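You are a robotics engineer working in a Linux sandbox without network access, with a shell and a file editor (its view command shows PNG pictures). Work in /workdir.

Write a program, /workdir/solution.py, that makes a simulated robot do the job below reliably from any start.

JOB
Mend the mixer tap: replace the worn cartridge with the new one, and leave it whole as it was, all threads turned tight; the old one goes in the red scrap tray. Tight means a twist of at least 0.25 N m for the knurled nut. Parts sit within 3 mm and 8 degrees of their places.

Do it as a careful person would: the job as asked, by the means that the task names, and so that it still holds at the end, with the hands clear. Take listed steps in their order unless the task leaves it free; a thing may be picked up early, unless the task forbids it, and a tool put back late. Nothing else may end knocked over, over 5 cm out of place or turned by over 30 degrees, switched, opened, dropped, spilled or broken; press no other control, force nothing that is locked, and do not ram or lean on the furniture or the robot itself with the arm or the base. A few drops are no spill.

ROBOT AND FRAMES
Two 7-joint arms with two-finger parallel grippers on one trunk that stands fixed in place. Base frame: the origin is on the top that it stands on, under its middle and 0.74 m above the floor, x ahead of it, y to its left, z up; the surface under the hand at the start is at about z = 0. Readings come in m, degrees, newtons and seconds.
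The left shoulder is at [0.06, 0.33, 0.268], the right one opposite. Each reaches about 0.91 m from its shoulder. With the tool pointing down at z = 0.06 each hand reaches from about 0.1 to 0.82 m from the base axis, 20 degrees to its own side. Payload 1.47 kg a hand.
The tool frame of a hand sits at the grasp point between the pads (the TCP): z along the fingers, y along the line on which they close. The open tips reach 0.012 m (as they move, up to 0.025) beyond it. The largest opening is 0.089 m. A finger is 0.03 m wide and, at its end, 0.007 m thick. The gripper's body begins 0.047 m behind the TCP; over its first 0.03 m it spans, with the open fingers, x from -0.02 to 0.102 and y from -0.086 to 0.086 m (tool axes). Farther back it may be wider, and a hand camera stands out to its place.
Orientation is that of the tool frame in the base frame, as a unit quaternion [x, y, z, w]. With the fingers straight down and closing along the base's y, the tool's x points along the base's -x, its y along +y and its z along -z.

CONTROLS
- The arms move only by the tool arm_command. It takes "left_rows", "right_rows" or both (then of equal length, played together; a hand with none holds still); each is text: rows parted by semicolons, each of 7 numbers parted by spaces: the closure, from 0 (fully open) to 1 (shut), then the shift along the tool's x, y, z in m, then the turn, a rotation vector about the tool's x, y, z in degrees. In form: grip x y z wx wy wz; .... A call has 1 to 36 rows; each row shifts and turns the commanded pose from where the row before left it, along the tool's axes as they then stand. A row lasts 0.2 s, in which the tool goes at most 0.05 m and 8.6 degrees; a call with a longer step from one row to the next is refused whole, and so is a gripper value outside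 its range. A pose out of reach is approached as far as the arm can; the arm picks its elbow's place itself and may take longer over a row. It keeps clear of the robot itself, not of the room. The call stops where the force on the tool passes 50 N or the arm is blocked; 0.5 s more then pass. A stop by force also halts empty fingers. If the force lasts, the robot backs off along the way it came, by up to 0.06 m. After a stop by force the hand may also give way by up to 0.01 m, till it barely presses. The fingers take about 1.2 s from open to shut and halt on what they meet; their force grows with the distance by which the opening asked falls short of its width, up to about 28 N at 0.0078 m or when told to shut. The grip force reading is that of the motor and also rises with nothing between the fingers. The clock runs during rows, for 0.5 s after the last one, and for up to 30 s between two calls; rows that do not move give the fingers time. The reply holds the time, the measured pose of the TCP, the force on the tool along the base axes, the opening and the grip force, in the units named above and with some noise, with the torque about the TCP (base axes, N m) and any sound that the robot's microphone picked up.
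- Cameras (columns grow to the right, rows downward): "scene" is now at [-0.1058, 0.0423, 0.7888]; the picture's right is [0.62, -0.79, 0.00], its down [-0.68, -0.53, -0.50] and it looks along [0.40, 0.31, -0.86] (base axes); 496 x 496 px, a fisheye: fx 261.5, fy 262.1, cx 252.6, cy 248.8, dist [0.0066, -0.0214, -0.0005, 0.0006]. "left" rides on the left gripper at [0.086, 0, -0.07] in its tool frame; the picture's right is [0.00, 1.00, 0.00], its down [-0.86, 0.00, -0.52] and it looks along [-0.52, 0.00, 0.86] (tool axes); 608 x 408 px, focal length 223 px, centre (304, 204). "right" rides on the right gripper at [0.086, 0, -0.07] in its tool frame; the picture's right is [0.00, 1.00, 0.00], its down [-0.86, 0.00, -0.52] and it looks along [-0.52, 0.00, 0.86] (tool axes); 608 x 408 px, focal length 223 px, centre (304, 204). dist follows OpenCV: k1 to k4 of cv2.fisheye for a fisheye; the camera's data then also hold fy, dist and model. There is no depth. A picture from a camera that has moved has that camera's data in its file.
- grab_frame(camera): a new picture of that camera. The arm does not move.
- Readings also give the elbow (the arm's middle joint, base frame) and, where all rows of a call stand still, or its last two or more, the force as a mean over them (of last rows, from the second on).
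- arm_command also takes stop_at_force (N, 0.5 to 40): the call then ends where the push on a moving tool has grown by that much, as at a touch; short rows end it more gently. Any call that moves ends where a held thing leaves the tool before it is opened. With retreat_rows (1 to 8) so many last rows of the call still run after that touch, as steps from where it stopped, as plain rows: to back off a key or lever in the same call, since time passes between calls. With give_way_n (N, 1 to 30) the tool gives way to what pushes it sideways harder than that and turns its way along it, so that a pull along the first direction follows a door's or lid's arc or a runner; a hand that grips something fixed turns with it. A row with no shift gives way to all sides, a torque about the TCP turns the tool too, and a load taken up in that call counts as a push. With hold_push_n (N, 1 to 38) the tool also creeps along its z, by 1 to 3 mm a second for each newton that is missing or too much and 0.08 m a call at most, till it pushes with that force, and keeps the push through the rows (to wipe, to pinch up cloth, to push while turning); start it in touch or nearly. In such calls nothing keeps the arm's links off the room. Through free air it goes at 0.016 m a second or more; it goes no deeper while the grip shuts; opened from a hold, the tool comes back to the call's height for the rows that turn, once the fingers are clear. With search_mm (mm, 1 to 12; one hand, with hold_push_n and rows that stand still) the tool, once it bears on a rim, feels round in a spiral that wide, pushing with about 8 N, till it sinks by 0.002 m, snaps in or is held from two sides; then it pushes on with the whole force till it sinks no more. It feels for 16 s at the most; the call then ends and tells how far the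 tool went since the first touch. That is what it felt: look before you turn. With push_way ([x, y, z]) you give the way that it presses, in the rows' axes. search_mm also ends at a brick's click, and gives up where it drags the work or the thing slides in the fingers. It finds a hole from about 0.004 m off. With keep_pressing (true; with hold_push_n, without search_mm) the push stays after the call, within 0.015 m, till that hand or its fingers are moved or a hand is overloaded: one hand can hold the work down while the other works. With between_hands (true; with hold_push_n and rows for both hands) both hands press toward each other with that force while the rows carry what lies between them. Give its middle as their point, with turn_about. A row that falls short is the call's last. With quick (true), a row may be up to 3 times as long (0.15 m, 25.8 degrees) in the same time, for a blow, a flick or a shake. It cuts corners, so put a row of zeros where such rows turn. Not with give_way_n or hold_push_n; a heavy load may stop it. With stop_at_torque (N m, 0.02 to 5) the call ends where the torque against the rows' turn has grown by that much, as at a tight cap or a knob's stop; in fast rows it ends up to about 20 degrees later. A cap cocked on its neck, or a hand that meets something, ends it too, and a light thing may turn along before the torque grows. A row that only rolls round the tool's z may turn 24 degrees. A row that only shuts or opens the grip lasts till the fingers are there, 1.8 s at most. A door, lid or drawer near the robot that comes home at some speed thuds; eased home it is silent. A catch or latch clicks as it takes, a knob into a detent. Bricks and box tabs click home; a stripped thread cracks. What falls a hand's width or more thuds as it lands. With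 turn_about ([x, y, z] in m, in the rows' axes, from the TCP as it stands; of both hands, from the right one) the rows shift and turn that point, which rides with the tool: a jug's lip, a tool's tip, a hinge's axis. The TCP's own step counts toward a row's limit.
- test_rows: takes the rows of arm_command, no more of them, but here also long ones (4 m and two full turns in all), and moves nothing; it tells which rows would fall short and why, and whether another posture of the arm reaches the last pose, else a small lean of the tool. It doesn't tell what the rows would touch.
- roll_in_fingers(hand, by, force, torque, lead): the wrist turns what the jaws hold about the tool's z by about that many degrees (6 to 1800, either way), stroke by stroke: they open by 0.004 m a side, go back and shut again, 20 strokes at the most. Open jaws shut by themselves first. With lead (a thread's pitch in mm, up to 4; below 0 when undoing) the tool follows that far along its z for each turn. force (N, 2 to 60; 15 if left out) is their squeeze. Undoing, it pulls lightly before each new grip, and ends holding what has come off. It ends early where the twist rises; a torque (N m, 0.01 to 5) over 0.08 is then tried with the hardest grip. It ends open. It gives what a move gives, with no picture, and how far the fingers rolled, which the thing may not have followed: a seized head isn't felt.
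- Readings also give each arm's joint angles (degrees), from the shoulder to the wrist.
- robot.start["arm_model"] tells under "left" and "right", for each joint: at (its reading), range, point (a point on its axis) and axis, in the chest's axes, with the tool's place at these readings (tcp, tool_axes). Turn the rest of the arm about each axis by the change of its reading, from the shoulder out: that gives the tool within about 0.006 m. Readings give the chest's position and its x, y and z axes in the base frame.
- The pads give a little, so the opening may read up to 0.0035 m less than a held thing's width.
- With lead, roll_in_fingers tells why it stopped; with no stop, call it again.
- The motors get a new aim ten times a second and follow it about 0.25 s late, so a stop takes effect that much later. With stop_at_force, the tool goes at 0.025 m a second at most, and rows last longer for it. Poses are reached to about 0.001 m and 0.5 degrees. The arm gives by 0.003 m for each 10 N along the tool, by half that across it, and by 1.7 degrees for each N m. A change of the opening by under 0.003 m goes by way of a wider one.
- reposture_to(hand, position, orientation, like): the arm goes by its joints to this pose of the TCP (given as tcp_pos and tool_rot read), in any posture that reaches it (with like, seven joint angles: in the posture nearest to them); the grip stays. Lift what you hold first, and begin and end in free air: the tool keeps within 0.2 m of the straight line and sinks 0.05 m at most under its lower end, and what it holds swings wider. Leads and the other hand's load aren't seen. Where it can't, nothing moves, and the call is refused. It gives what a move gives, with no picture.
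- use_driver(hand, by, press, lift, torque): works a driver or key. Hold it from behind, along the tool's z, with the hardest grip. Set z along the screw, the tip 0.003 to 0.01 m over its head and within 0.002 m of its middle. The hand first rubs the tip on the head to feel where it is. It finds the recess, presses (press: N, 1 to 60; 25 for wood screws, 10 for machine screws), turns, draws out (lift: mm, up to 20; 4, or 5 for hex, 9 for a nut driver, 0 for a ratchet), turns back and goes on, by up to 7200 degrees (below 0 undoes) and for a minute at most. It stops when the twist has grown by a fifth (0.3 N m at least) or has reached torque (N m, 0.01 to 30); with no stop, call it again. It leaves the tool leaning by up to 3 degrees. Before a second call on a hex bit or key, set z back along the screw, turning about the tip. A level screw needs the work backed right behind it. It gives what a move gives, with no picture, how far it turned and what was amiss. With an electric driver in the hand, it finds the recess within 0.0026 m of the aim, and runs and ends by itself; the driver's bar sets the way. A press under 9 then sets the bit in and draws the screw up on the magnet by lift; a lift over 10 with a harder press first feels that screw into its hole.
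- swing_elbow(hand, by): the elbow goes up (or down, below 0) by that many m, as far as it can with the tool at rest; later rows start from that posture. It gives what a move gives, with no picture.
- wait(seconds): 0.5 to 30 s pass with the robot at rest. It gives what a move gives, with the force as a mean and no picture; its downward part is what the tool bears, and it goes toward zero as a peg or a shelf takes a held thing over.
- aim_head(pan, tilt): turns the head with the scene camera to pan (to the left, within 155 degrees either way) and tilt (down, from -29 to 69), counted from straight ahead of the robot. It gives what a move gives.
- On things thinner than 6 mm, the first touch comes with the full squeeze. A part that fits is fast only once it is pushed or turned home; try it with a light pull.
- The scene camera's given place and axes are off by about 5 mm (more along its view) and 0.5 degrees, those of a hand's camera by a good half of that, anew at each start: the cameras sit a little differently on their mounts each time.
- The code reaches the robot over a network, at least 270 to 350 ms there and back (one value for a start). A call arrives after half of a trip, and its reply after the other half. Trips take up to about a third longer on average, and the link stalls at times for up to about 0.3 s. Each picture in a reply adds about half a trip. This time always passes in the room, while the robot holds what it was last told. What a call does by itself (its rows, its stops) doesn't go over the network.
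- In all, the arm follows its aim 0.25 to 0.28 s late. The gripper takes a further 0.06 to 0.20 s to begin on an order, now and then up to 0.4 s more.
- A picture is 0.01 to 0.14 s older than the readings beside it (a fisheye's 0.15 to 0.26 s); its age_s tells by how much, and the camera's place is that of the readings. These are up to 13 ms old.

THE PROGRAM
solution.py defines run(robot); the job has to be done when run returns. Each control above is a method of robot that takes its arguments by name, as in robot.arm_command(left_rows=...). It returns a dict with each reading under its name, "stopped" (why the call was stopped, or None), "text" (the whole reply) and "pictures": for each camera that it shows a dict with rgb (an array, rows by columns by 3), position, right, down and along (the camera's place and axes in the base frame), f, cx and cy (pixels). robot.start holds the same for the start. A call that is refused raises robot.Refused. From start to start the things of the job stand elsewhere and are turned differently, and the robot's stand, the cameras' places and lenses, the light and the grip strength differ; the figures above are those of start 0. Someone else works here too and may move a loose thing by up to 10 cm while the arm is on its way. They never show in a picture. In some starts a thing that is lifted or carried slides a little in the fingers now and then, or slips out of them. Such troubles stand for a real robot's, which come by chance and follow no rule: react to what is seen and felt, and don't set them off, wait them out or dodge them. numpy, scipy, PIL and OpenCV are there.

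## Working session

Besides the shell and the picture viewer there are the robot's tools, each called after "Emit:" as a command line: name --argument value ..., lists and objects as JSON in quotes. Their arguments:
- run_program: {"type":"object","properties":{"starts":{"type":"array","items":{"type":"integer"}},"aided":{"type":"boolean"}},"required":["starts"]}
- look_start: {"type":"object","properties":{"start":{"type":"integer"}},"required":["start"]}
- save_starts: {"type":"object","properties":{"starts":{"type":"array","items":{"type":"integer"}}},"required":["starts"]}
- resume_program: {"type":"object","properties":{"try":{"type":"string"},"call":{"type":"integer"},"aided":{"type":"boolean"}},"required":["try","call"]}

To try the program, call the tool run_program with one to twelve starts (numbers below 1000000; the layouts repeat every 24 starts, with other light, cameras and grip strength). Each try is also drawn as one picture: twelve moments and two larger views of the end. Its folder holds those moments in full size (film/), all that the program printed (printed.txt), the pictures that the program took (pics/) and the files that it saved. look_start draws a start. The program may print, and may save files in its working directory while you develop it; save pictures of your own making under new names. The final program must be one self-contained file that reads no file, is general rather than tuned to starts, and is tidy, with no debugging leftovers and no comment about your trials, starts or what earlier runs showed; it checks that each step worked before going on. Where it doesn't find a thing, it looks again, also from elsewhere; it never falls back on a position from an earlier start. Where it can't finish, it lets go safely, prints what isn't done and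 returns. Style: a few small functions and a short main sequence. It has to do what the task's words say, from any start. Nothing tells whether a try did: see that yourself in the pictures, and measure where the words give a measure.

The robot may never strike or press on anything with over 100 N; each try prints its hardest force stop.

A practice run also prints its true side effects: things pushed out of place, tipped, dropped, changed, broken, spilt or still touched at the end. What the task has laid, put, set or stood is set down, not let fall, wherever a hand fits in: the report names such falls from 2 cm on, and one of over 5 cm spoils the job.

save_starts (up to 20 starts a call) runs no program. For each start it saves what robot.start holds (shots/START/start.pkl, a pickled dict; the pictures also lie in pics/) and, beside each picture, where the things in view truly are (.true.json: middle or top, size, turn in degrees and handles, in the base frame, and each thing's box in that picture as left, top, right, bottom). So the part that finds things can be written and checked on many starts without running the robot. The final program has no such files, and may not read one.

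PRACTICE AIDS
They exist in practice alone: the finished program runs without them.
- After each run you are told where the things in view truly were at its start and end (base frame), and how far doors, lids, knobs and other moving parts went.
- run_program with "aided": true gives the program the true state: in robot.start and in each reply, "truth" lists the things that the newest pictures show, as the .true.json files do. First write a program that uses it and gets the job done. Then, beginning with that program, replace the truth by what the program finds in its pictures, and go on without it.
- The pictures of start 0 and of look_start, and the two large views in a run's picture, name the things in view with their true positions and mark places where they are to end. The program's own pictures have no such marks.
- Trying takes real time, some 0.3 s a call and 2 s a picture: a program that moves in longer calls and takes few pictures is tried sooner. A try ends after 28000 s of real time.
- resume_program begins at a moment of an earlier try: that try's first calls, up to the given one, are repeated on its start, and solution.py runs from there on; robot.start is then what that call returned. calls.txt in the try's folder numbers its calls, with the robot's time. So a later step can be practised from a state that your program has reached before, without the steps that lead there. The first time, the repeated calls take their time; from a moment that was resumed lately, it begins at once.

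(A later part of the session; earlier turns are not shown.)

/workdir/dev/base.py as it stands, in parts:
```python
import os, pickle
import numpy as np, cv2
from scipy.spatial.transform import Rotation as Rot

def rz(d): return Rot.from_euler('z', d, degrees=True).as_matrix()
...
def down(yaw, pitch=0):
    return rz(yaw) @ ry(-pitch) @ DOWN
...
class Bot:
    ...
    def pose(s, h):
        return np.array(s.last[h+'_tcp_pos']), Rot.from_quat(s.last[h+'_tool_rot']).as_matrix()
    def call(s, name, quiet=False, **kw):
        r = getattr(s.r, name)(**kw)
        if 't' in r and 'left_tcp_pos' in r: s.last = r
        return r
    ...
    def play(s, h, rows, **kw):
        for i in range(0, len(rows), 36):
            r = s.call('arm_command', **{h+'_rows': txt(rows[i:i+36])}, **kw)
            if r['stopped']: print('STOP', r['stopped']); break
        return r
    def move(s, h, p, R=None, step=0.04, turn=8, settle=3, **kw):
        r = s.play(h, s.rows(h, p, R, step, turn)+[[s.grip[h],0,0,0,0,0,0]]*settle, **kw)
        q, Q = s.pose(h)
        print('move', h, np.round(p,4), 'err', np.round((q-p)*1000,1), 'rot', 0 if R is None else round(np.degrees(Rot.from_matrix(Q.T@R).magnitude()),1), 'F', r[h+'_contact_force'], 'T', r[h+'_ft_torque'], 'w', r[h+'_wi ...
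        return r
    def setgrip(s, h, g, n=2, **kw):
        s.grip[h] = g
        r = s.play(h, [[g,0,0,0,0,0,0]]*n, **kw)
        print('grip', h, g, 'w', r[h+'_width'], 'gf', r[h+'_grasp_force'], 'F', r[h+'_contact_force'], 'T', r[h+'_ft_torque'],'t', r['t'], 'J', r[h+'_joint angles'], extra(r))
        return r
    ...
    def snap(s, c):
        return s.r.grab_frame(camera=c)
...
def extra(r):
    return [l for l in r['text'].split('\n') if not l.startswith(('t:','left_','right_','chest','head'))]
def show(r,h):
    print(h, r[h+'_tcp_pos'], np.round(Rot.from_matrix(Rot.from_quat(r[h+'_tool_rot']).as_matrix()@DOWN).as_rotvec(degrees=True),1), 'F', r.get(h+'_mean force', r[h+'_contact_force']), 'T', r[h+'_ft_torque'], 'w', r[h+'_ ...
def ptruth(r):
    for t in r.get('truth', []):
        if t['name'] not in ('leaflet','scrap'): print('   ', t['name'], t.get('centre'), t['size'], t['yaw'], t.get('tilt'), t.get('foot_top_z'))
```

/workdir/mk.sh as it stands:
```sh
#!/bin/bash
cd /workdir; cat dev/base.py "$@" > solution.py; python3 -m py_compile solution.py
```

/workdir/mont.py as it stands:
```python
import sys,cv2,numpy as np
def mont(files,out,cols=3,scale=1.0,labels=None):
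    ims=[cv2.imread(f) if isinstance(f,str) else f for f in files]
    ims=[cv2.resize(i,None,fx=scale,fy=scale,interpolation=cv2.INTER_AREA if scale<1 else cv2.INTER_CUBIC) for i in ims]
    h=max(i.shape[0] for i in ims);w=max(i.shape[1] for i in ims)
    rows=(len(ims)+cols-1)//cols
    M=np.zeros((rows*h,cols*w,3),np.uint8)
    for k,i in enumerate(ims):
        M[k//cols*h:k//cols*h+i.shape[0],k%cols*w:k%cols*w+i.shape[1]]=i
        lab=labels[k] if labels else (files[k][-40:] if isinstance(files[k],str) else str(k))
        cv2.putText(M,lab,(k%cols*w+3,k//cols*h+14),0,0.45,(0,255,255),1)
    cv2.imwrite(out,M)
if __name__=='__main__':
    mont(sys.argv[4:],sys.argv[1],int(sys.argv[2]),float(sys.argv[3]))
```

```bash
cd /workdir; head -26 runs/006_start1/printed.txt | cut -c1-260; cat > last.sh <<'E'
#!/bin/bash
# last.sh n cam cols scale [run]
cd /workdir; d=${5:-$(ls -d runs/* | tail -1)}
python3 mont.py v/m.png $3 $4 $(ls $d/pics/*$2.png | tail -$1)
E
chmod +x last.sh; ./last.sh 6 left 2 1.2
```

```text
move left [0.58  0.065 0.23 ] err [0.5 0.8 0.1] rot 0.4 F [0.4, -0.3, -0.2] T [0.01, -0.04, 0.01] w 0.0363 t 43.5 J [67.7, 32.1, -54.2, 86.8, 26.4, 74.4, -169.1] ["left joints allow a turn about the tool's z of: [10.0, -130.0]"]
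move left [0.45 0.22 0.23] err [-0.1 -1.7  1.2] rot 0.6 F [0.2, 0.2, -0.9] T [0.01, -0.01, -0.01] w 0.0363 t 46.1 J [81.4, -24.7, -58.4, 128.1, -22.6, 67.4, -145.6] ["left joints allow a turn about the tool's z of: [60.0, -340.0]"]
move left [0.45 0.22 0.05] err [-0.3  1.4 -1.6] rot 0.1 F [0.1, 0.4, 0.4] T [-0.01, -0.03, 0.03] w 0.0363 t 48.6 J [130.5, -17.1, -117.2, 141.3, -28.0, 33.9, -143.8] ["left joints allow a turn about the tool's z of: [50.0, -330.0]"]
STOP stopped in row 10 (left hand): the force on the tool changed by as much as was asked; the commanded pose now lies on the row's line, as far along as the tool got
move left [0.45 0.22 0.02] err [1.1 0.6 6.8] rot 0.1 F [-0.4, 0.3, -1.2] T [0.02, -0.01, -0.02] w 0.0363 t 51.5 J [136.0, -21.6, -123.6, 140.5, -35.1, 32.1, -138.7] ["left joints allow a turn about the tool's z of: [50.0, -330.0]", "stopped in row 10 (left han
    new cartridge [0.654, 0.209, 0.035] [0.035, 0.035, 0.069] -145.0 0 [0.0, 0.069]
    tap handle [0.42, 0.22, 0.017] [0.099, 0.036, 0.034] 180.0 2 [-0.002, 0.035]
    trim dome [0.58, 0.065, 0.117] [0.054, 0.054, 0.028] 180.0 0 [0.103, 0.131]
    red scrap tray [0.02, 0.195, 0.015] [0.13, 0.1, 0.03] 176.0 0 [0.0, 0.03]
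grip left 0.3 w 0.0622 gf 0.1 F [-1.3, 1.3, 0.3] T [0.03, -0.01, -0.01] t 53.7 J [136.0, -21.6, -123.6, 140.5, -35.1, 32.1, -138.7] ["left joints allow a turn about the tool's z of: [50.0, -330.0]"]
    new cartridge [0.654, 0.209, 0.035] [0.035, 0.035, 0.069] -145.0 0 [0.0, 0.069]
    tap handle [0.42, 0.221, 0.017] [0.099, 0.036, 0.034] 180.0 0 [0.0, 0.034]
    trim dome [0.58, 0.065, 0.117] [0.054, 0.054, 0.028] 180.0 0 [0.103, 0.131]
    red scrap tray [0.02, 0.195, 0.015] [0.13, 0.1, 0.03] 176.0 0 [0.0, 0.03]
move left [0.45 0.22 0.1 ] err [-0.3 -0.9 -0.4] rot 0.3 F [-0.1, -0.1, 0.2] T [0.02, -0.02, 0.01] w 0.0887 t 56.0 J [104.5, -10.3, -88.8, 140.5, -16.0, 40.6, -152.0] ["left joints allow a turn about the tool's z of: [50.0, -330.0]"]
    new cartridge [0.654, 0.209, 0.035] [0.035, 0.035, 0.069] -145.0 0 [0.0, 0.069]
    tap handle [0.42, 0.221, 0.017] [0.099, 0.036, 0.034] 180.0 0 [0.0, 0.034]
    trim dome [0.58, 0.065, 0.117] [0.054, 0.054, 0.028] 180.0 0 [0.103, 0.131]
    red scrap tray [0.02, 0.195, 0.015] [0.13, 0.1, 0.03] 176.0 0 [0.0, 0.03]
move left [0.45 0.22 0.23] err [ 0.1  1.6 -0.9] rot 0.1 F [0.1, 0.8, 0.1] T [0.02, -0.01, 0.0] w 0.0887 t 58.8 J [80.9, -25.0, -58.3, 128.7, -23.0, 66.9, -145.4] ["left joints allow a turn about the tool's z of: [60.0, -340.0]"]
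move left [0.58  0.065 0.2  ] err [-0.4  0.5  0.5] rot 0.3 F [-0.1, -0.3, 0.0] T [-0.02, 0.0, 0.01] w 0.0887 t 61.5 J [157.5, -44.6, -109.3, 88.3, -42.5, 77.9, -167.7] ["left joints allow a turn about the tool's z of: [10.0, -350.0]"]
    new cartridge [0.654, 0.209, 0.035] [0.035, 0.035, 0.069] -145.0 0 [0.0, 0.069]
    tap handle [0.42, 0.221, 0.017] [0.099, 0.036, 0.034] 180.0 0 [0.0, 0.034]
    knurled nut [0.58, 0.065, 0.113] [0.048, 0.048, 0.016] -180.0 0 [0.105, 0.121]
    trim dome [0.58, 0.065, 0.117] [0.054, 0.054, 0.028] 180.0 0 [0.103, 0.131]
    worn cartridge [0.58, 0.065, 0.115] [0.035, 0.035, 0.069] 180.0 0 [0.08, 0.149]
```

View /workdir/v/m.png

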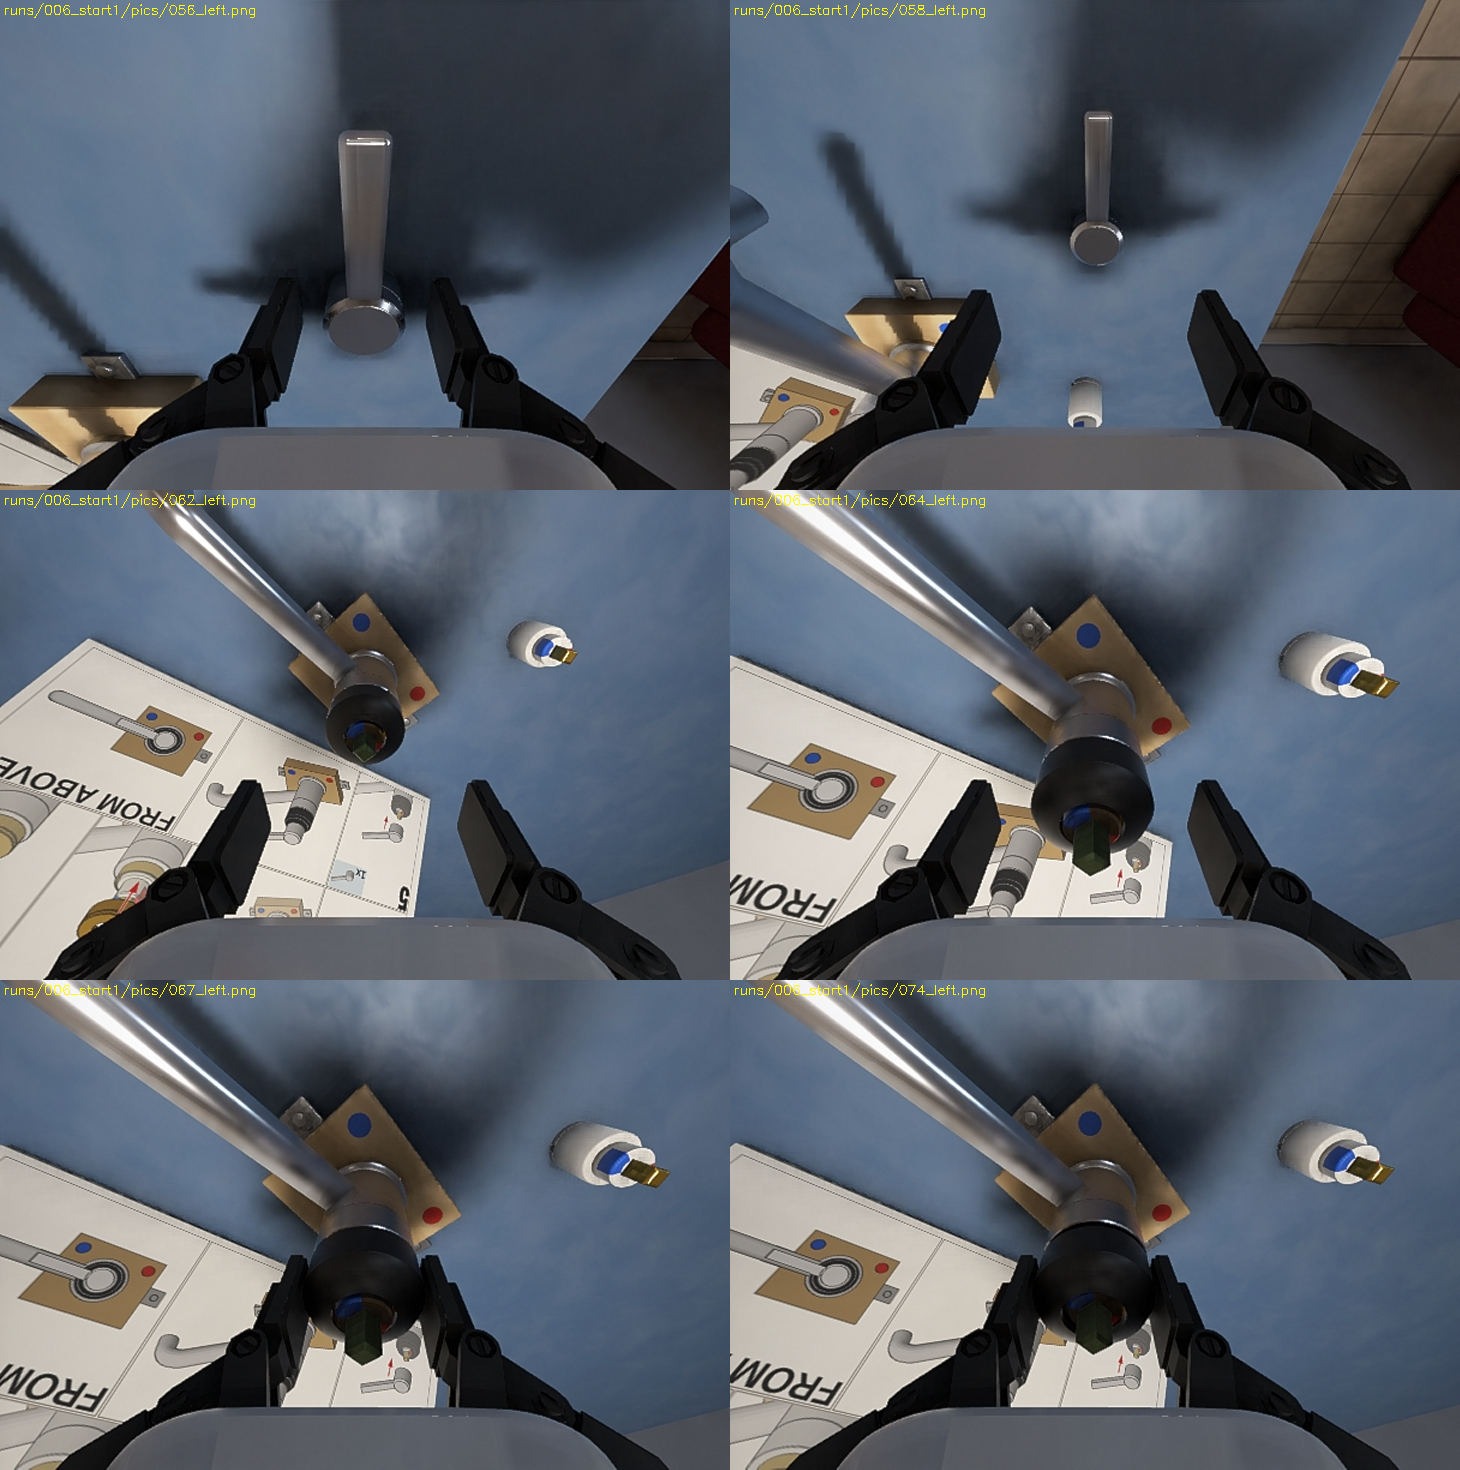

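```bash
cd /workdir; cat > dev/e4.py <<'E'
def run(robot):
    b = Bot(robot); h='left'
    T = np.array([0.58,0.065,0])
    p,R=b.pose(h)
    b.move(h, p+[0,0,0.06], R, step=0.01)
    b.snap(h)
    b.move(h, [0.52,0.28,0.22], down(60))
    b.move(h, [0.52,0.28,0.05], down(60))
    b.move(h, [0.52,0.28,0.015], down(60), stop_at_force=3, settle=0, step=0.003)
    b.setgrip(h,0.1,1)
    b.grip[h]=0
    b.move(h, [0.52,0.28,0.08], down(60))
    ptruth(b.snap(h))
    b.move(h, [0.52,0.28,0.22], down(60))
    b.move(h, T+[0,0,0.2], down(90))
    b.move(h, T+[0,0,0.129], down(90))
    b.move(h, T+[0,0,0.129], down(90))
    ptruth(b.snap(h))
    b.setgrip(h,1,1)
    b.snap(h)
    for k in range(8):
        r=b.play(h,[[1,0,0,0,0,0,-3]]+[[1,0,0,0,0,0,0]]*2); show(r,h)
    ptruth(b.snap(h))
    for k in range(4):
        r=b.play(h,[[1,0,0,0,0,0,-8]]*2+[[1,0,0,0,0,0,0]]*2); show(r,h)
    ptruth(b.snap(h))
E
./mk.sh dev/e4.py; tail -3 runs/006_start1/calls.txt
```

```text
59 73.2 s arm_command
60 74.7 s arm_command
61 75.0 s grab_frame
```

Emit:
resume_program --try "006_start1" --call 60 --aided true

```text
start 1: the program ran to its end; ended at 122 s after 29 calls; force stops 0; side effects: mt nut is still touched; picture: runs/007_start1/film.png
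truly, at the start (base frame, m): new cartridge middle [0.654, 0.209, 0.035], turned -145.0 degrees; tap handle middle [0.548, 0.065, 0.15], turned -180.0 degrees; trim dome middle [0.58, 0.065, 0.117], turned 180.0 degrees; scrap top [0.02, 0.195, 0.004], turned 176.0 degrees; leaflet middle [0.606, -0.14, 0.133], turned -160.0 degrees
truly, at the end (base frame, m): new cartridge middle [0.654, 0.209, 0.035], turned -145.0 degrees; tap handle middle [0.421, 0.221, 0.017], turned 179.0 degrees; knurled nut middle [0.58, 0.065, 0.113], turned -92.0 degrees; trim dome middle [0.519, 0.279, 0.014], turned -80.0 degrees; worn cartridge middle [0.58, 0.065, 0.115], turned -180.0 degrees; scrap top [0.02, 0.195, 0.004], turned 176.0 degrees; leaflet middle [0.606, -0.14, 0.133], turned -160.0 degrees
ol's z of: [160.0, -210.0]"]
left [0.5801, 0.0646, 0.1299] [0.000e+00 1.000e-01 1.047e+02] F [-2.8, -0.07, 0.95] T [0.01, -0.05, -0.05] w 0.0477 gf 27.0 J7 -26.3 t 109.4 None ["left joints allow a turn about the tool's z of: [160.0, -200.0]"]
left [0.5801, 0.0646, 0.13] [-1.000e-01  1.000e-01  1.078e+02] F [-3.09, -0.01, 0.92] T [0.05, -0.07, -0.04] w 0.0477 gf 27.2 J7 -23.3 t 110.9 None ["left joints allow a turn about the tool's z of: [160.0, -200.0]"]
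left [0.5801, 0.0646, 0.13] [  0.    0.  110.9] F [-3.1, 1.43, 1.02] T [0.0, 0.02, 0.02] w 0.0477 gf 26.6 J7 -20.4 t 112.3 None ["left joints allow a turn about the tool's z of: [170.0, -200.0]"]
left [0.5802, 0.0645, 0.13] [ 0.000e+00 -1.000e-01  1.138e+02] F [-3.16, 1.58, 0.58] T [-0.01, -0.04, 0.02] w 0.0477 gf 27.1 J7 -17.6 t 113.8 None ["left joints allow a turn about the tool's z of: [170.0, -200.0]"]
    new cartridge [0.654, 0.209, 0.035] [0.035, 0.035, 0.069] -145.0 0 [0.0, 0.069]
    tap handle [0.421, 0.221, 0.017] [0.099, 0.036, 0.034] 179.0 0 [0.0, 0.034]
    knurled nut [0.58, 0.065, 0.113] [0.048, 0.048, 0.016] -156.0 0 [0.105, 0.121]
    trim dome [0.519, 0.279, 0.014] [0.054, 0.054, 0.028] -80.0 0 [0.0, 0.028]
    worn cartridge [0.58, 0.065, 0.115] [0.035, 0.035, 0.069] -180.0 0 [0.08, 0.149]
left [0.5803, 0.0645, 0.13] [ 0.000e+00 -1.000e-01  1.299e+02] F [-2.84, 1.68, 1.14] T [0.04, -0.09, 0.0] w 0.0477 gf 27.2 J7 -0.8 t 116.0 None ["left joints allow a turn about the tool's z of: [190.0, -180.0]"]
left [0.5803, 0.0646, 0.1301] [  0.   -0.2 145.7] F [-1.85, 1.22, 2.01] T [-0.17, 0.05, 0.02] w 0.0477 gf 27.1 J7 15.1 t 117.7 None ["left joints allow a turn about the tool's z of: [200.0, -160.0]"]
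left [0.5804, 0.0647, 0.1301] [  0.2  -0.2 161.7] F [-1.7, 1.76, 1.37] T [0.3, -0.05, -0.04] w 0.0477 gf 27.3 J7 30.0 t 119.4 None ["left joints allow a turn about the tool's z of: [220.0, -150.0]"]
left [0.5805, 0.0648, 0.1301] [  0.2  -0.2 177.8] F [-2.26, 2.78, 1.65] T [0.32, 0.01, 0.0] w 0.0477 gf 26.7 J7 46.9 t 121.1 None ["left joints allow a turn about the tool's z of: [230.0, -130.0]"]
    new cartridge [0.654, 0.209, 0.035] [0.035, 0.035, 0.069] -145.0 0 [0.0, 0.069]
    tap handle [0.421, 0.221, 0.017] [0.099, 0.036, 0.034] 179.0 0 [0.0, 0.034]
    knurled nut [0.58, 0.065, 0.113] [0.048, 0.048, 0.016] -92.0 0 [0.105, 0.121]
    trim dome [0.519, 0.279, 0.014] [0.054, 0.054, 0.028] -80.0 0 [0.0, 0.028]
    worn cartridge [0.58, 0.065, 0.115] [0.035, 0.035, 0.069] -180.0 0 [0.08, 0.149]
```

```bash
cd /workdir; cut -c1-220 $(ls -d runs/* | tail -1)/printed.txt | head -30;  ./last.sh 6 left 2 1.2
```

```text
move left [0.581  0.0636 0.1937] err [ 0.3 -0.1  1.4] rot 0.0 F [-0.5, -0.7, 0.0] T [0.0, 0.01, 0.02] w 0.0537 t 76.2 J [156.4, -48.4, -105.7, 88.2, -47.0, 79.4, -165.7] ["left joints allow a turn about the tool's z of: 
move left [0.52 0.28 0.22] err [-1.4  0.3 -2.3] rot 0.4 F [-0.2, 0.7, -0.6] T [0.02, 0.0, -0.01] w 0.0537 t 80.8 J [95.9, -16.9, -84.0, 119.4, -19.0, 63.5, -98.9] ["left joints allow a turn about the tool's z of: [100.0,
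move left [0.52 0.28 0.05] err [ 0.7 -0.6  2.4] rot 0.3 F [-0.7, -0.3, -0.4] T [0.03, 0.0, 0.05] w 0.0537 t 83.2 J [128.3, -29.7, -121.2, 127.6, -38.9, 43.0, -86.2] ["left joints allow a turn about the tool's z of: [100.
STOP stopped in row 11 (left hand): the force on the tool changed by as much as was asked; the commanded pose now lies on the row's line, as far along as the tool got
move left [0.52  0.28  0.015] err [-1.   0.3 11.8] rot 0.4 F [-0.2, -0.3, -0.1] T [0.04, 0.01, 0.01] w 0.0537 t 86.2 J [130.7, -33.0, -124.9, 127.9, -43.4, 40.2, -83.4] ["left joints allow a turn about the tool's z of: [
grip left 0.1 w 0.0795 gf 0.0 F [0.8, -0.2, -0.3] T [-0.01, 0.02, 0.01] t 87.9 J [130.7, -33.0, -124.9, 127.9, -43.4, 40.2, -83.4] ["left joints allow a turn about the tool's z of: [100.0, -280.0]"]
move left [0.52 0.28 0.08] err [ 1.8  0.7 -0.4] rot 0.3 F [0.5, -0.6, 0.3] T [0.0, -0.01, 0.01] w 0.0884 t 89.7 J [123.3, -27.8, -115.1, 126.8, -35.8, 46.7, -88.3] ["left joints allow a turn about the tool's z of: [100.0
    new cartridge [0.654, 0.209, 0.035] [0.035, 0.035, 0.069] -145.0 0 [0.0, 0.069]
    tap handle [0.421, 0.221, 0.017] [0.099, 0.036, 0.034] 179.0 0 [0.0, 0.034]
    trim dome [0.519, 0.279, 0.014] [0.054, 0.054, 0.028] -80.0 0 [0.0, 0.028]
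    worn cartridge [0.58, 0.065, 0.115] [0.035, 0.035, 0.069] 180.0 0 [0.08, 0.149]
move left [0.52 0.28 0.22] err [-2.7  0.6 -1. ] rot 0.2 F [0.5, -0.2, 0.1] T [0.02, -0.04, 0.01] w 0.0884 t 92.5 J [95.3, -16.3, -83.6, 119.2, -17.8, 63.9, -100.0] ["left joints allow a turn about the tool's z of: [100.0
move left [0.58  0.065 0.2  ] err [3.8 0.7 1. ] rot 0.2 F [-0.4, -0.1, 0.4] T [0.01, -0.02, 0.01] w 0.0884 t 95.1 J [164.8, -35.9, -123.7, 88.5, -30.7, 72.5, -44.3] ["left joints allow a turn about the tool's z of: [140.
move left [0.58  0.065 0.129] err [-2.2 -1.  -1. ] rot 0.2 F [0.2, 1.2, 0.5] T [-0.04, -0.01, 0.01] w 0.0884 t 97.0 J [163.5, -41.3, -123.9, 95.3, -37.4, 64.3, -39.7] ["left joints allow a turn about the tool's z of: [15
move left [0.58  0.065 0.129] err [ 0.7 -0.3  0.8] rot 0.4 F [-0.2, -0.8, -0.3] T [-0.01, 0.0, -0.02] w 0.0884 t 98.7 J [163.6, -41.6, -123.8, 94.6, -37.5, 64.7, -40.4] ["left joints allow a turn about the tool's z of: [
    new cartridge [0.654, 0.209, 0.035] [0.035, 0.035, 0.069] -145.0 0 [0.0, 0.069]
    tap handle [0.421, 0.221, 0.017] [0.099, 0.036, 0.034] 179.0 0 [0.0, 0.034]
    knurled nut [0.58, 0.065, 0.113] [0.048, 0.048, 0.016] -180.0 0 [0.105, 0.121]
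    trim dome [0.519, 0.279, 0.014] [0.054, 0.054, 0.028] -80.0 0 [0.0, 0.028]
    worn cartridge [0.58, 0.065, 0.115] [0.035, 0.035, 0.069] 180.0 0 [0.08, 0.149]
grip left 1 w 0.0477 gf 26.7 F [-1.3, 1.7, 0.9] T [-0.08, -0.07, 0.0] t 101.6 J [163.4, -41.5, -123.7, 94.7, -37.4, 64.7, -40.4] ["left joints allow a turn about the tool's z of: [150.0, -220.0]"]
left [0.5801, 0.0646, 0.1299] [ 0.1  0.1 92.8] F [-0.01, 0.79, 0.36] T [0.0, 0.3, 0.05] w 0.0477 gf 27.7 J7 -37.4 t 103.5 None ["left joints allow a turn about the tool's z of: [150.0, -220.0]"]
left [0.5801, 0.0646, 0.1299] [ 0.1  0.  95.4] F [-4.38, 2.95, 1.41] T [-0.01, -0.05, -0.08] w 0.0477 gf 27.0 J7 -35.0 t 105.0 None ["left joints allow a turn about the tool's z of: [150.0, -210.0]"]
left [0.5801, 0.0646, 0.1299] [ 0.1  0.1 98.8] F [-3.38, 2.04, 1.62] T [-0.02, 0.01, 0.03] w 0.0477 gf 26.5 J7 -31.8 t 106.5 None ["left joints allow a turn about the tool's z of: [150.0, -210.0]"]
left [0.5801, 0.0645, 0.1299] [1.000e-01 0.000e+00 1.016e+02] F [-3.51, 2.52, 1.86] T [0.03, -0.08, -0.04] w 0.0477 gf 27.1 J7 -29.2 t 107.9 None ["left joints allow a turn about the tool's z of: [160.0, -210.0]"]
left [0.5801, 0.0646, 0.1299] [0.000e+00 1.000e-01 1.047e+02] F [-2.8, -0.07, 0.95] T [0.01, -0.05, -0.05] w 0.0477 gf 27.0 J7 -26.3 t 109.4 None ["left joints allow a turn about the tool's z of: [160.0, -200.0]"]
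left [0.5801, 0.0646, 0.13] [-1.000e-01  1.000e-01  1.078e+02] F [-3.09, -0.01, 0.92] T [0.05, -0.07, -0.04] w 0.0477 gf 27.2 J7 -23.3 t 110.9 None ["left joints allow a turn about the tool's z of: [160.0, -200.0]"]
left [0.5801, 0.0646, 0.13] [  0.    0.  110.9] F [-3.1, 1.43, 1.02] T [0.0, 0.02, 0.02] w 0.0477 gf 26.6 J7 -20.4 t 112.3 None ["left joints allow a turn about the tool's z of: [170.0, -200.0]"]
left [0.5802, 0.0645, 0.13] [ 0.000e+00 -1.000e-01  1.138e+02] F [-3.16, 1.58, 0.58] T [-0.01, -0.04, 0.02] w 0.0477 gf 27.1 J7 -17.6 t 113.8 None ["left joints allow a turn about the tool's z of: [170.0, -200.0]"]
    new cartridge [0.654, 0.209, 0.035] [0.035, 0.035, 0.069] -145.0 0 [0.0, 0.069]
```

View /workdir/v/m.png

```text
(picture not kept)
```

```bash
cd /workdir; cat > dev/e5.py <<'E'
def run(robot):
    b = Bot(robot); h='left'
    T = np.array([0.58,0.065,0])
    for k in range(6):
        r=b.call('roll_in_fingers', hand=h, by=-360, lead=-1.5, force=20); show(r,h); print({k:v for k,v in r.items() if not k.startswith(('left_','right_','chest','head','text','truth','pictures'))})
        ptruth(b.snap(h))
        if r['left_width']<0.05: break
E
./mk.sh dev/e5.py; tail -3 runs/007_start1/calls.txt
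```

```text
87 119.4 s arm_command
88 121.1 s arm_command
89 121.4 s grab_frame
```

Emit:
resume_program --try "007_start1" --call 88 --aided true

```text
start 1: the program ran to its end; ended at 218 s after 6 calls; force stops 0; side effects: mt nut is still touched; picture: runs/008_start1/film.png
truly, at the start (base frame, m): new cartridge middle [0.654, 0.209, 0.035], turned -145.0 degrees; tap handle middle [0.548, 0.065, 0.15], turned -180.0 degrees; trim dome middle [0.58, 0.065, 0.117], turned 180.0 degrees; scrap top [0.02, 0.195, 0.004], turned 176.0 degrees; leaflet middle [0.606, -0.14, 0.133], turned -160.0 degrees
truly, at the end (base frame, m): new cartridge middle [0.654, 0.209, 0.035], turned -145.0 degrees; tap handle middle [0.421, 0.221, 0.017], turned 179.0 degrees; knurled nut middle [0.58, 0.065, 0.122], turned -163.0 degrees; trim dome middle [0.519, 0.279, 0.014], turned -85.0 degrees; worn cartridge middle [0.58, 0.065, 0.115], turned -180.0 degrees; scrap top [0.02, 0.195, 0.004], turned 176.0 degrees; leaflet middle [0.606, -0.14, 0.133], turned -160.0 degrees
left [0.5806, 0.0651, 0.1304] [ -0.5   1.4 177.6] F [0.07, -0.09, 0.13] T [-0.01, 0.01, 0.01] w 0.0707 gf 0.0 J7 53.7 t 155.9 None ['fingers rolled: -360.0', 'strokes: 4']
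{'stopped': None, 't': 155.9, 'fingers rolled': -360.0, 'strokes': 4}
    new cartridge [0.654, 0.209, 0.035] [0.035, 0.035, 0.069] -145.0 0 [0.0, 0.069]
    tap handle [0.421, 0.221, 0.017] [0.099, 0.036, 0.034] 179.0 0 [0.0, 0.034]
    knurled nut [0.58, 0.065, 0.115] [0.048, 0.048, 0.016] -93.0 0 [0.107, 0.123]
    trim dome [0.519, 0.279, 0.014] [0.054, 0.054, 0.028] -85.0 0 [0.0, 0.028]
    worn cartridge [0.58, 0.065, 0.115] [0.035, 0.035, 0.069] -180.0 0 [0.08, 0.149]
left [0.5803, 0.0652, 0.1316] [ -0.2   2.  177.7] F [-0.01, -0.09, 0.05] T [-0.05, -0.02, 0.03] w 0.0707 gf 0.0 J7 54.9 t 194.0 None ['fingers rolled: -360.0', 'strokes: 4']
{'stopped': None, 't': 194.0, 'fingers rolled': -360.0, 'strokes': 4}
    new cartridge [0.654, 0.209, 0.035] [0.035, 0.035, 0.069] -145.0 0 [0.0, 0.069]
    tap handle [0.421, 0.221, 0.017] [0.099, 0.036, 0.034] 179.0 0 [0.0, 0.034]
    knurled nut [0.58, 0.065, 0.116] [0.048, 0.048, 0.016] -93.0 0 [0.108, 0.124]
    trim dome [0.519, 0.279, 0.014] [0.054, 0.054, 0.028] -85.0 0 [0.0, 0.028]
    worn cartridge [0.58, 0.065, 0.115] [0.035, 0.035, 0.069] -180.0 0 [0.08, 0.149]
left [0.5792, 0.0651, 0.1374] [ -0.9  -1.5 -72.2] F [-0.3, -0.1, 0.1] T [0.0, -0.01, 0.03] w 0.0478 gf 27.3 J7 157.7 t 217.2 it has come off its thread and is still held ['fingers rolled: -290.0', 'strokes: 3', 'stopped: it has come off its thread and is still held']
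{'stopped': 'it has come off its thread and is still held', 't': 217.2, 'fingers rolled': -290.0, 'strokes': 3}
    new cartridge [0.654, 0.209, 0.035] [0.035, 0.035, 0.069] -145.0 0 [0.0, 0.069]
    tap handle [0.421, 0.221, 0.017] [0.099, 0.036, 0.034] 179.0 0 [0.0, 0.034]
    knurled nut [0.58, 0.065, 0.122] [0.048, 0.048, 0.016] -163.0 1 [0.114, 0.131]
    trim dome [0.519, 0.279, 0.014] [0.054, 0.054, 0.028] -85.0 0 [0.0, 0.028]
    worn cartridge [0.58, 0.065, 0.115] [0.035, 0.035, 0.069] -180.0 0 [0.08, 0.149]
```

```bash
cd /workdir; python3 - <<'E'
s=open('dev/base.py').read()
s=s.replace("""if not l.startswith(('t:','left_','right_','chest','head'))]""","""if not l.startswith(('t:','left_','right_','chest','head','left joints','right joints'))]""")
s=s.replace("import os, pickle\n","import os, pickle\nimport numpy as np\nnp.set_printoptions(suppress=True, linewidth=200)\n")
open('dev/base.py','w').write(s)
E
cat > dev/e6.py <<'E'
def run(robot):
    b = Bot(robot); h='left'
    T = np.array([0.58,0.065,0])
    p,R=b.pose(h)
    b.move(h, p+[0,0,0.06], R, step=0.01)
    b.snap(h)
    b.move(h, T+[0,0,0.22], down(180))
    b.move(h, [0.6,0.33,0.22], down(160))
    b.move(h, [0.6,0.33,0.05], down(160))
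    b.move(h, [0.6,0.33,0.015], down(160), stop_at_force=3, settle=0, step=0.003)
    b.setgrip(h,0.1,1)
    b.grip[h]=0
    b.move(h, [0.6,0.33,0.08], down(160))
    ptruth(b.snap(h))
    b.move(h, [0.6,0.33,0.22], down(160))
    b.move(h, T+[0,0,0.2], down(180))
    b.move(h, T+[0,0,0.145], down(180))
    for k in range(4): show(b.play(h,[[0,0,0,0,0,0,0]]),h)
    ptruth(b.snap(h))
    b.move(h, T+[0,0,0.143], down(180))
    b.setgrip(h,1,1)
    b.snap(h)
    for k in range(8):
        r=b.play(h,[[1,0,0,-0.002,0,0,0]]+[[1,0,0,0,0,0,0]]*2); show(r,h)
    p,R=b.pose(h)
    b.move(h, p+[0,0,0.05], R, step=0.01)
    ptruth(b.snap(h))
E
./mk.sh dev/e6.py; tail -3 runs/008_start1/calls.txt
```

```text
92 194.3 s grab_frame
93 217.2 s roll_in_fingers
94 217.6 s grab_frame
```

Emit:
resume_program --try "008_start1" --call 93 --aided true

```text
start 1: the program ran to its end; ended at 282 s after 30 calls; force stops 0; side effects: mt nut is still touched; picture: runs/009_start1/film.png
truly, at the start (base frame, m): new cartridge middle [0.654, 0.209, 0.035], turned -145.0 degrees; tap handle middle [0.548, 0.065, 0.15], turned -180.0 degrees; trim dome middle [0.58, 0.065, 0.117], turned 180.0 degrees; scrap top [0.02, 0.195, 0.004], turned 176.0 degrees; leaflet middle [0.606, -0.14, 0.133], turned -160.0 degrees
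truly, at the end (base frame, m): new cartridge middle [0.654, 0.209, 0.035], turned -145.0 degrees; tap handle middle [0.421, 0.221, 0.017], turned 179.0 degrees; knurled nut middle [0.58, 0.066, 0.182], turned -93.0 degrees; trim dome middle [0.519, 0.279, 0.014], turned -85.0 degrees; worn cartridge middle [0.58, 0.065, 0.115], turned 180.0 degrees; scrap top [0.02, 0.195, 0.004], turned 176.0 degrees; leaflet middle [0.606, -0.14, 0.133], turned -160.0 degrees
   0.2 180. ] F [0.16, -0.28, 0.13] T [-0.01, 0.01, 0.0] w 0.0885 gf 0.1 J7 56.8 t 261.9 None []
    new cartridge [0.654, 0.209, 0.035] [0.035, 0.035, 0.069] -145.0 0 [0.0, 0.069]
    tap handle [0.421, 0.221, 0.017] [0.099, 0.036, 0.034] 179.0 0 [0.0, 0.034]
    knurled nut [0.58, 0.065, 0.117] [0.048, 0.048, 0.016] -93.0 0 [0.109, 0.125]
    trim dome [0.519, 0.279, 0.014] [0.054, 0.054, 0.028] -85.0 0 [0.0, 0.028]
    worn cartridge [0.58, 0.065, 0.115] [0.035, 0.035, 0.069] 180.0 0 [0.08, 0.149]
move left [0.58  0.065 0.143] err [ 0.4  0.3 -0.2] rot 0.4 F [-0.2, 0.6, -0.2] T [-0.01, 0.0, 0.01] w 0.0885 t 264.0 J [155.7, -52.1, -107.7, 92.9, -51.7, 74.2, 57.1] []
grip left 1 w 0.0476 gf 26.9 F [-0.1, 0.1, 0.2] T [-0.02, 0.03, -0.01] t 266.4 J [155.8, -52.1, -107.6, 92.9, -51.7, 74.2, 57.1] []
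left [0.5804, 0.065, 0.143] [   0.7   -0.  -180. ] F [0.39, -2.94, -2.12] T [0.0, -0.02, 0.03] w 0.0476 gf 26.7 J7 57.1 t 268.4 None []
left [0.5807, 0.0658, 0.1457] [   0.4   -0.2 -180. ] F [-0.17, -2.27, -1.37] T [-0.07, -0.01, -0.01] w 0.0476 gf 27.3 J7 56.9 t 269.8 None []
left [0.5805, 0.0657, 0.147] [   0.4   -0.2 -180. ] F [-0.49, -3.51, -1.72] T [-0.12, 0.03, 0.0] w 0.0476 gf 27.1 J7 56.8 t 271.3 None []
left [0.5816, 0.0661, 0.1497] [   0.7    0.2 -180. ] F [-0.34, -0.34, -0.7] T [-0.01, 0.0, -0.02] w 0.0476 gf 26.7 J7 56.7 t 272.7 None []
left [0.5817, 0.066, 0.1516] [   0.7   -0.  -180. ] F [-0.2, -0.21, -0.3] T [-0.01, 0.0, 0.0] w 0.0476 gf 27.0 J7 56.6 t 274.2 None []
left [0.5816, 0.0662, 0.1533] [   0.7   -0.  -180. ] F [-0.03, 0.12, -0.68] T [-0.01, -0.01, -0.02] w 0.0476 gf 26.9 J7 56.6 t 275.6 None []
left [0.5815, 0.0661, 0.1553] [   0.7   -0.  -180. ] F [0.37, -0.26, -0.46] T [-0.01, -0.02, 0.0] w 0.0476 gf 27.1 J7 56.5 t 277.1 None []
left [0.5811, 0.066, 0.1582] [   0.7   -0.  -180. ] F [0.01, 0.11, -0.26] T [0.01, -0.02, -0.01] w 0.0476 gf 26.5 J7 56.4 t 278.5 None []
move left [0.5811 0.066  0.2082] err [-0.3  0.2 -0.7] rot 0.0 F [-0.7, 0.2, -0.2] T [-0.01, -0.01, -0.02] w 0.0476 t 281.0 J [155.6, -48.2, -103.9, 87.6, -47.4, 81.1, 54.6] []
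    new cartridge [0.654, 0.209, 0.035] [0.035, 0.035, 0.069] -145.0 0 [0.0, 0.069]
    tap handle [0.421, 0.221, 0.017] [0.099, 0.036, 0.034] 179.0 0 [0.0, 0.034]
    knurled nut [0.58, 0.066, 0.182] [0.048, 0.048, 0.016] -93.0 0 [0.174, 0.19]
    trim dome [0.519, 0.279, 0.014] [0.054, 0.054, 0.028] -85.0 0 [0.0, 0.028]
    worn cartridge [0.58, 0.065, 0.115] [0.035, 0.035, 0.069] 180.0 0 [0.08, 0.149]
```

```bash
cd /workdir; cut -c1-220 $(ls -d runs/* | tail -1)/printed.txt | head -27;  ./last.sh 5 left 2 1.2
```

```text
move left [0.5809 0.0648 0.1949] err [ 0.7 -0.1 -0.3] rot 0.0 F [-0.5, -0.7, 0.2] T [0.0, 0.01, 0.02] w 0.0 t 235.7 J [154.1, -50.3, -102.9, 89.4, -48.6, 78.9, 53.0] []
move left [0.58  0.065 0.22 ] err [-1.  -0.2 -0.1] rot 0.3 F [0.7, -0.4, 0.9] T [0.0, -0.01, 0.01] w 0.0 t 237.8 J [156.2, -48.1, -102.9, 85.9, -47.1, 83.3, 54.4] []
move left [0.6  0.33 0.22] err [-0.9 -1.7  0.8] rot 0.2 F [-0.3, -0.2, -0.3] T [0.0, 0.05, -0.01] w 0.0 t 240.7 J [117.9, -50.6, -91.2, 97.5, -51.1, 84.4, 13.0] []
move left [0.6  0.33 0.05] err [ 0.5  0.4 -1.4] rot 0.2 F [-0.5, -0.4, 0.6] T [-0.02, 0.03, -0.04] w 0.0 t 243.3 J [121.3, -61.4, -106.7, 106.6, -65.1, 67.7, 18.7] []
STOP stopped in row 10 (left hand): the force on the tool changed by as much as was asked; the commanded pose now lies on the row's line, as far along as the tool got
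move left [0.6   0.33  0.015] err [1.4 1.1 9.3] rot 0.2 F [0.0, 0.0, -0.1] T [-0.02, 0.01, 0.02] w 0.0 t 246.2 J [122.5, -63.2, -109.3, 106.4, -67.3, 65.7, 19.3] ["stopped in row 10 (left hand): the force on the tool cha
grip left 0.1 w 0.08 gf 0.0 F [0.5, -0.6, 0.3] T [0.0, -0.01, 0.01] t 248.3 J [122.5, -63.3, -109.3, 106.4, -67.3, 65.7, 19.3] []
move left [0.6  0.33 0.08] err [-0.6  0.1  0.1] rot 0.3 F [0.1, 0.8, 0.1] T [0.02, -0.01, 0.0] w 0.0885 t 250.2 J [120.2, -58.7, -103.7, 106.5, -62.2, 70.2, 17.9] []
    new cartridge [0.654, 0.209, 0.035] [0.035, 0.035, 0.069] -145.0 0 [0.0, 0.069]
    tap handle [0.421, 0.221, 0.017] [0.099, 0.036, 0.034] 179.0 0 [0.0, 0.034]
    knurled nut [0.58, 0.065, 0.117] [0.048, 0.048, 0.016] -93.0 0 [0.109, 0.125]
    trim dome [0.519, 0.279, 0.014] [0.054, 0.054, 0.028] -85.0 0 [0.0, 0.028]
    worn cartridge [0.58, 0.065, 0.115] [0.035, 0.035, 0.069] 180.0 0 [0.08, 0.149]
move left [0.6  0.33 0.22] err [-1.3 -0.2  1.2] rot 0.1 F [-0.1, 0.4, 0.0] T [-0.02, 0.01, 0.02] w 0.0885 t 252.9 J [117.4, -50.4, -91.2, 97.7, -50.7, 84.0, 12.7] []
move left [0.58  0.065 0.2  ] err [ 0.3  0.3 -1.3] rot 0.2 F [-0.3, 0.1, -1.0] T [0.02, 0.03, -0.01] w 0.0885 t 255.8 J [155.8, -49.0, -104.3, 88.1, -47.7, 80.5, 54.8] []
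move left [0.58  0.065 0.145] err [-0.4 -0.9  3.1] rot 0.2 F [-0.8, -0.3, -0.2] T [0.0, -0.02, -0.02] w 0.0885 t 257.6 J [155.9, -52.0, -107.3, 92.2, -51.0, 75.0, 56.8] []
left [0.5797, 0.0641, 0.1482] [  0.2   0.2 180. ] F [0.29, 0.22, -0.06] T [-0.02, 0.0, 0.03] w 0.0885 gf 0.0 J7 56.8 t 258.7 None []
left [0.5797, 0.0641, 0.1482] [  0.2   0.2 180. ] F [-0.36, 0.33, 0.2] T [0.02, 0.0, -0.02] w 0.0885 gf 0.0 J7 56.8 t 259.7 None []
left [0.5797, 0.0641, 0.1482] [  0.2   0.2 180. ] F [0.3, 0.08, 0.3] T [-0.01, -0.02, 0.01] w 0.0885 gf 0.1 J7 56.8 t 260.8 None []
left [0.5797, 0.0641, 0.1482] [  0.2   0.2 180. ] F [0.16, -0.28, 0.13] T [-0.01, 0.01, 0.0] w 0.0885 gf 0.1 J7 56.8 t 261.9 None []
    new cartridge [0.654, 0.209, 0.035] [0.035, 0.035, 0.069] -145.0 0 [0.0, 0.069]
    tap handle [0.421, 0.221, 0.017] [0.099, 0.036, 0.034] 179.0 0 [0.0, 0.034]
    knurled nut [0.58, 0.065, 0.117] [0.048, 0.048, 0.016] -93.0 0 [0.109, 0.125]
    trim dome [0.519, 0.279, 0.014] [0.054, 0.054, 0.028] -85.0 0 [0.0, 0.028]
    worn cartridge [0.58, 0.065, 0.115] [0.035, 0.035, 0.069] 180.0 0 [0.08, 0.149]
move left [0.58  0.065 0.143] err [ 0.4  0.3 -0.2] rot 0.4 F [-0.2, 0.6, -0.2] T [-0.01, 0.0, 0.01] w 0.0885 t 264.0 J [155.7, -52.1, -107.7, 92.9, -51.7, 74.2, 57.1] []
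grip left 1 w 0.0476 gf 26.9 F [-0.1, 0.1, 0.2] T [-0.02, 0.03, -0.01] t 266.4 J [155.8, -52.1, -107.6, 92.9, -51.7, 74.2, 57.1] []
```

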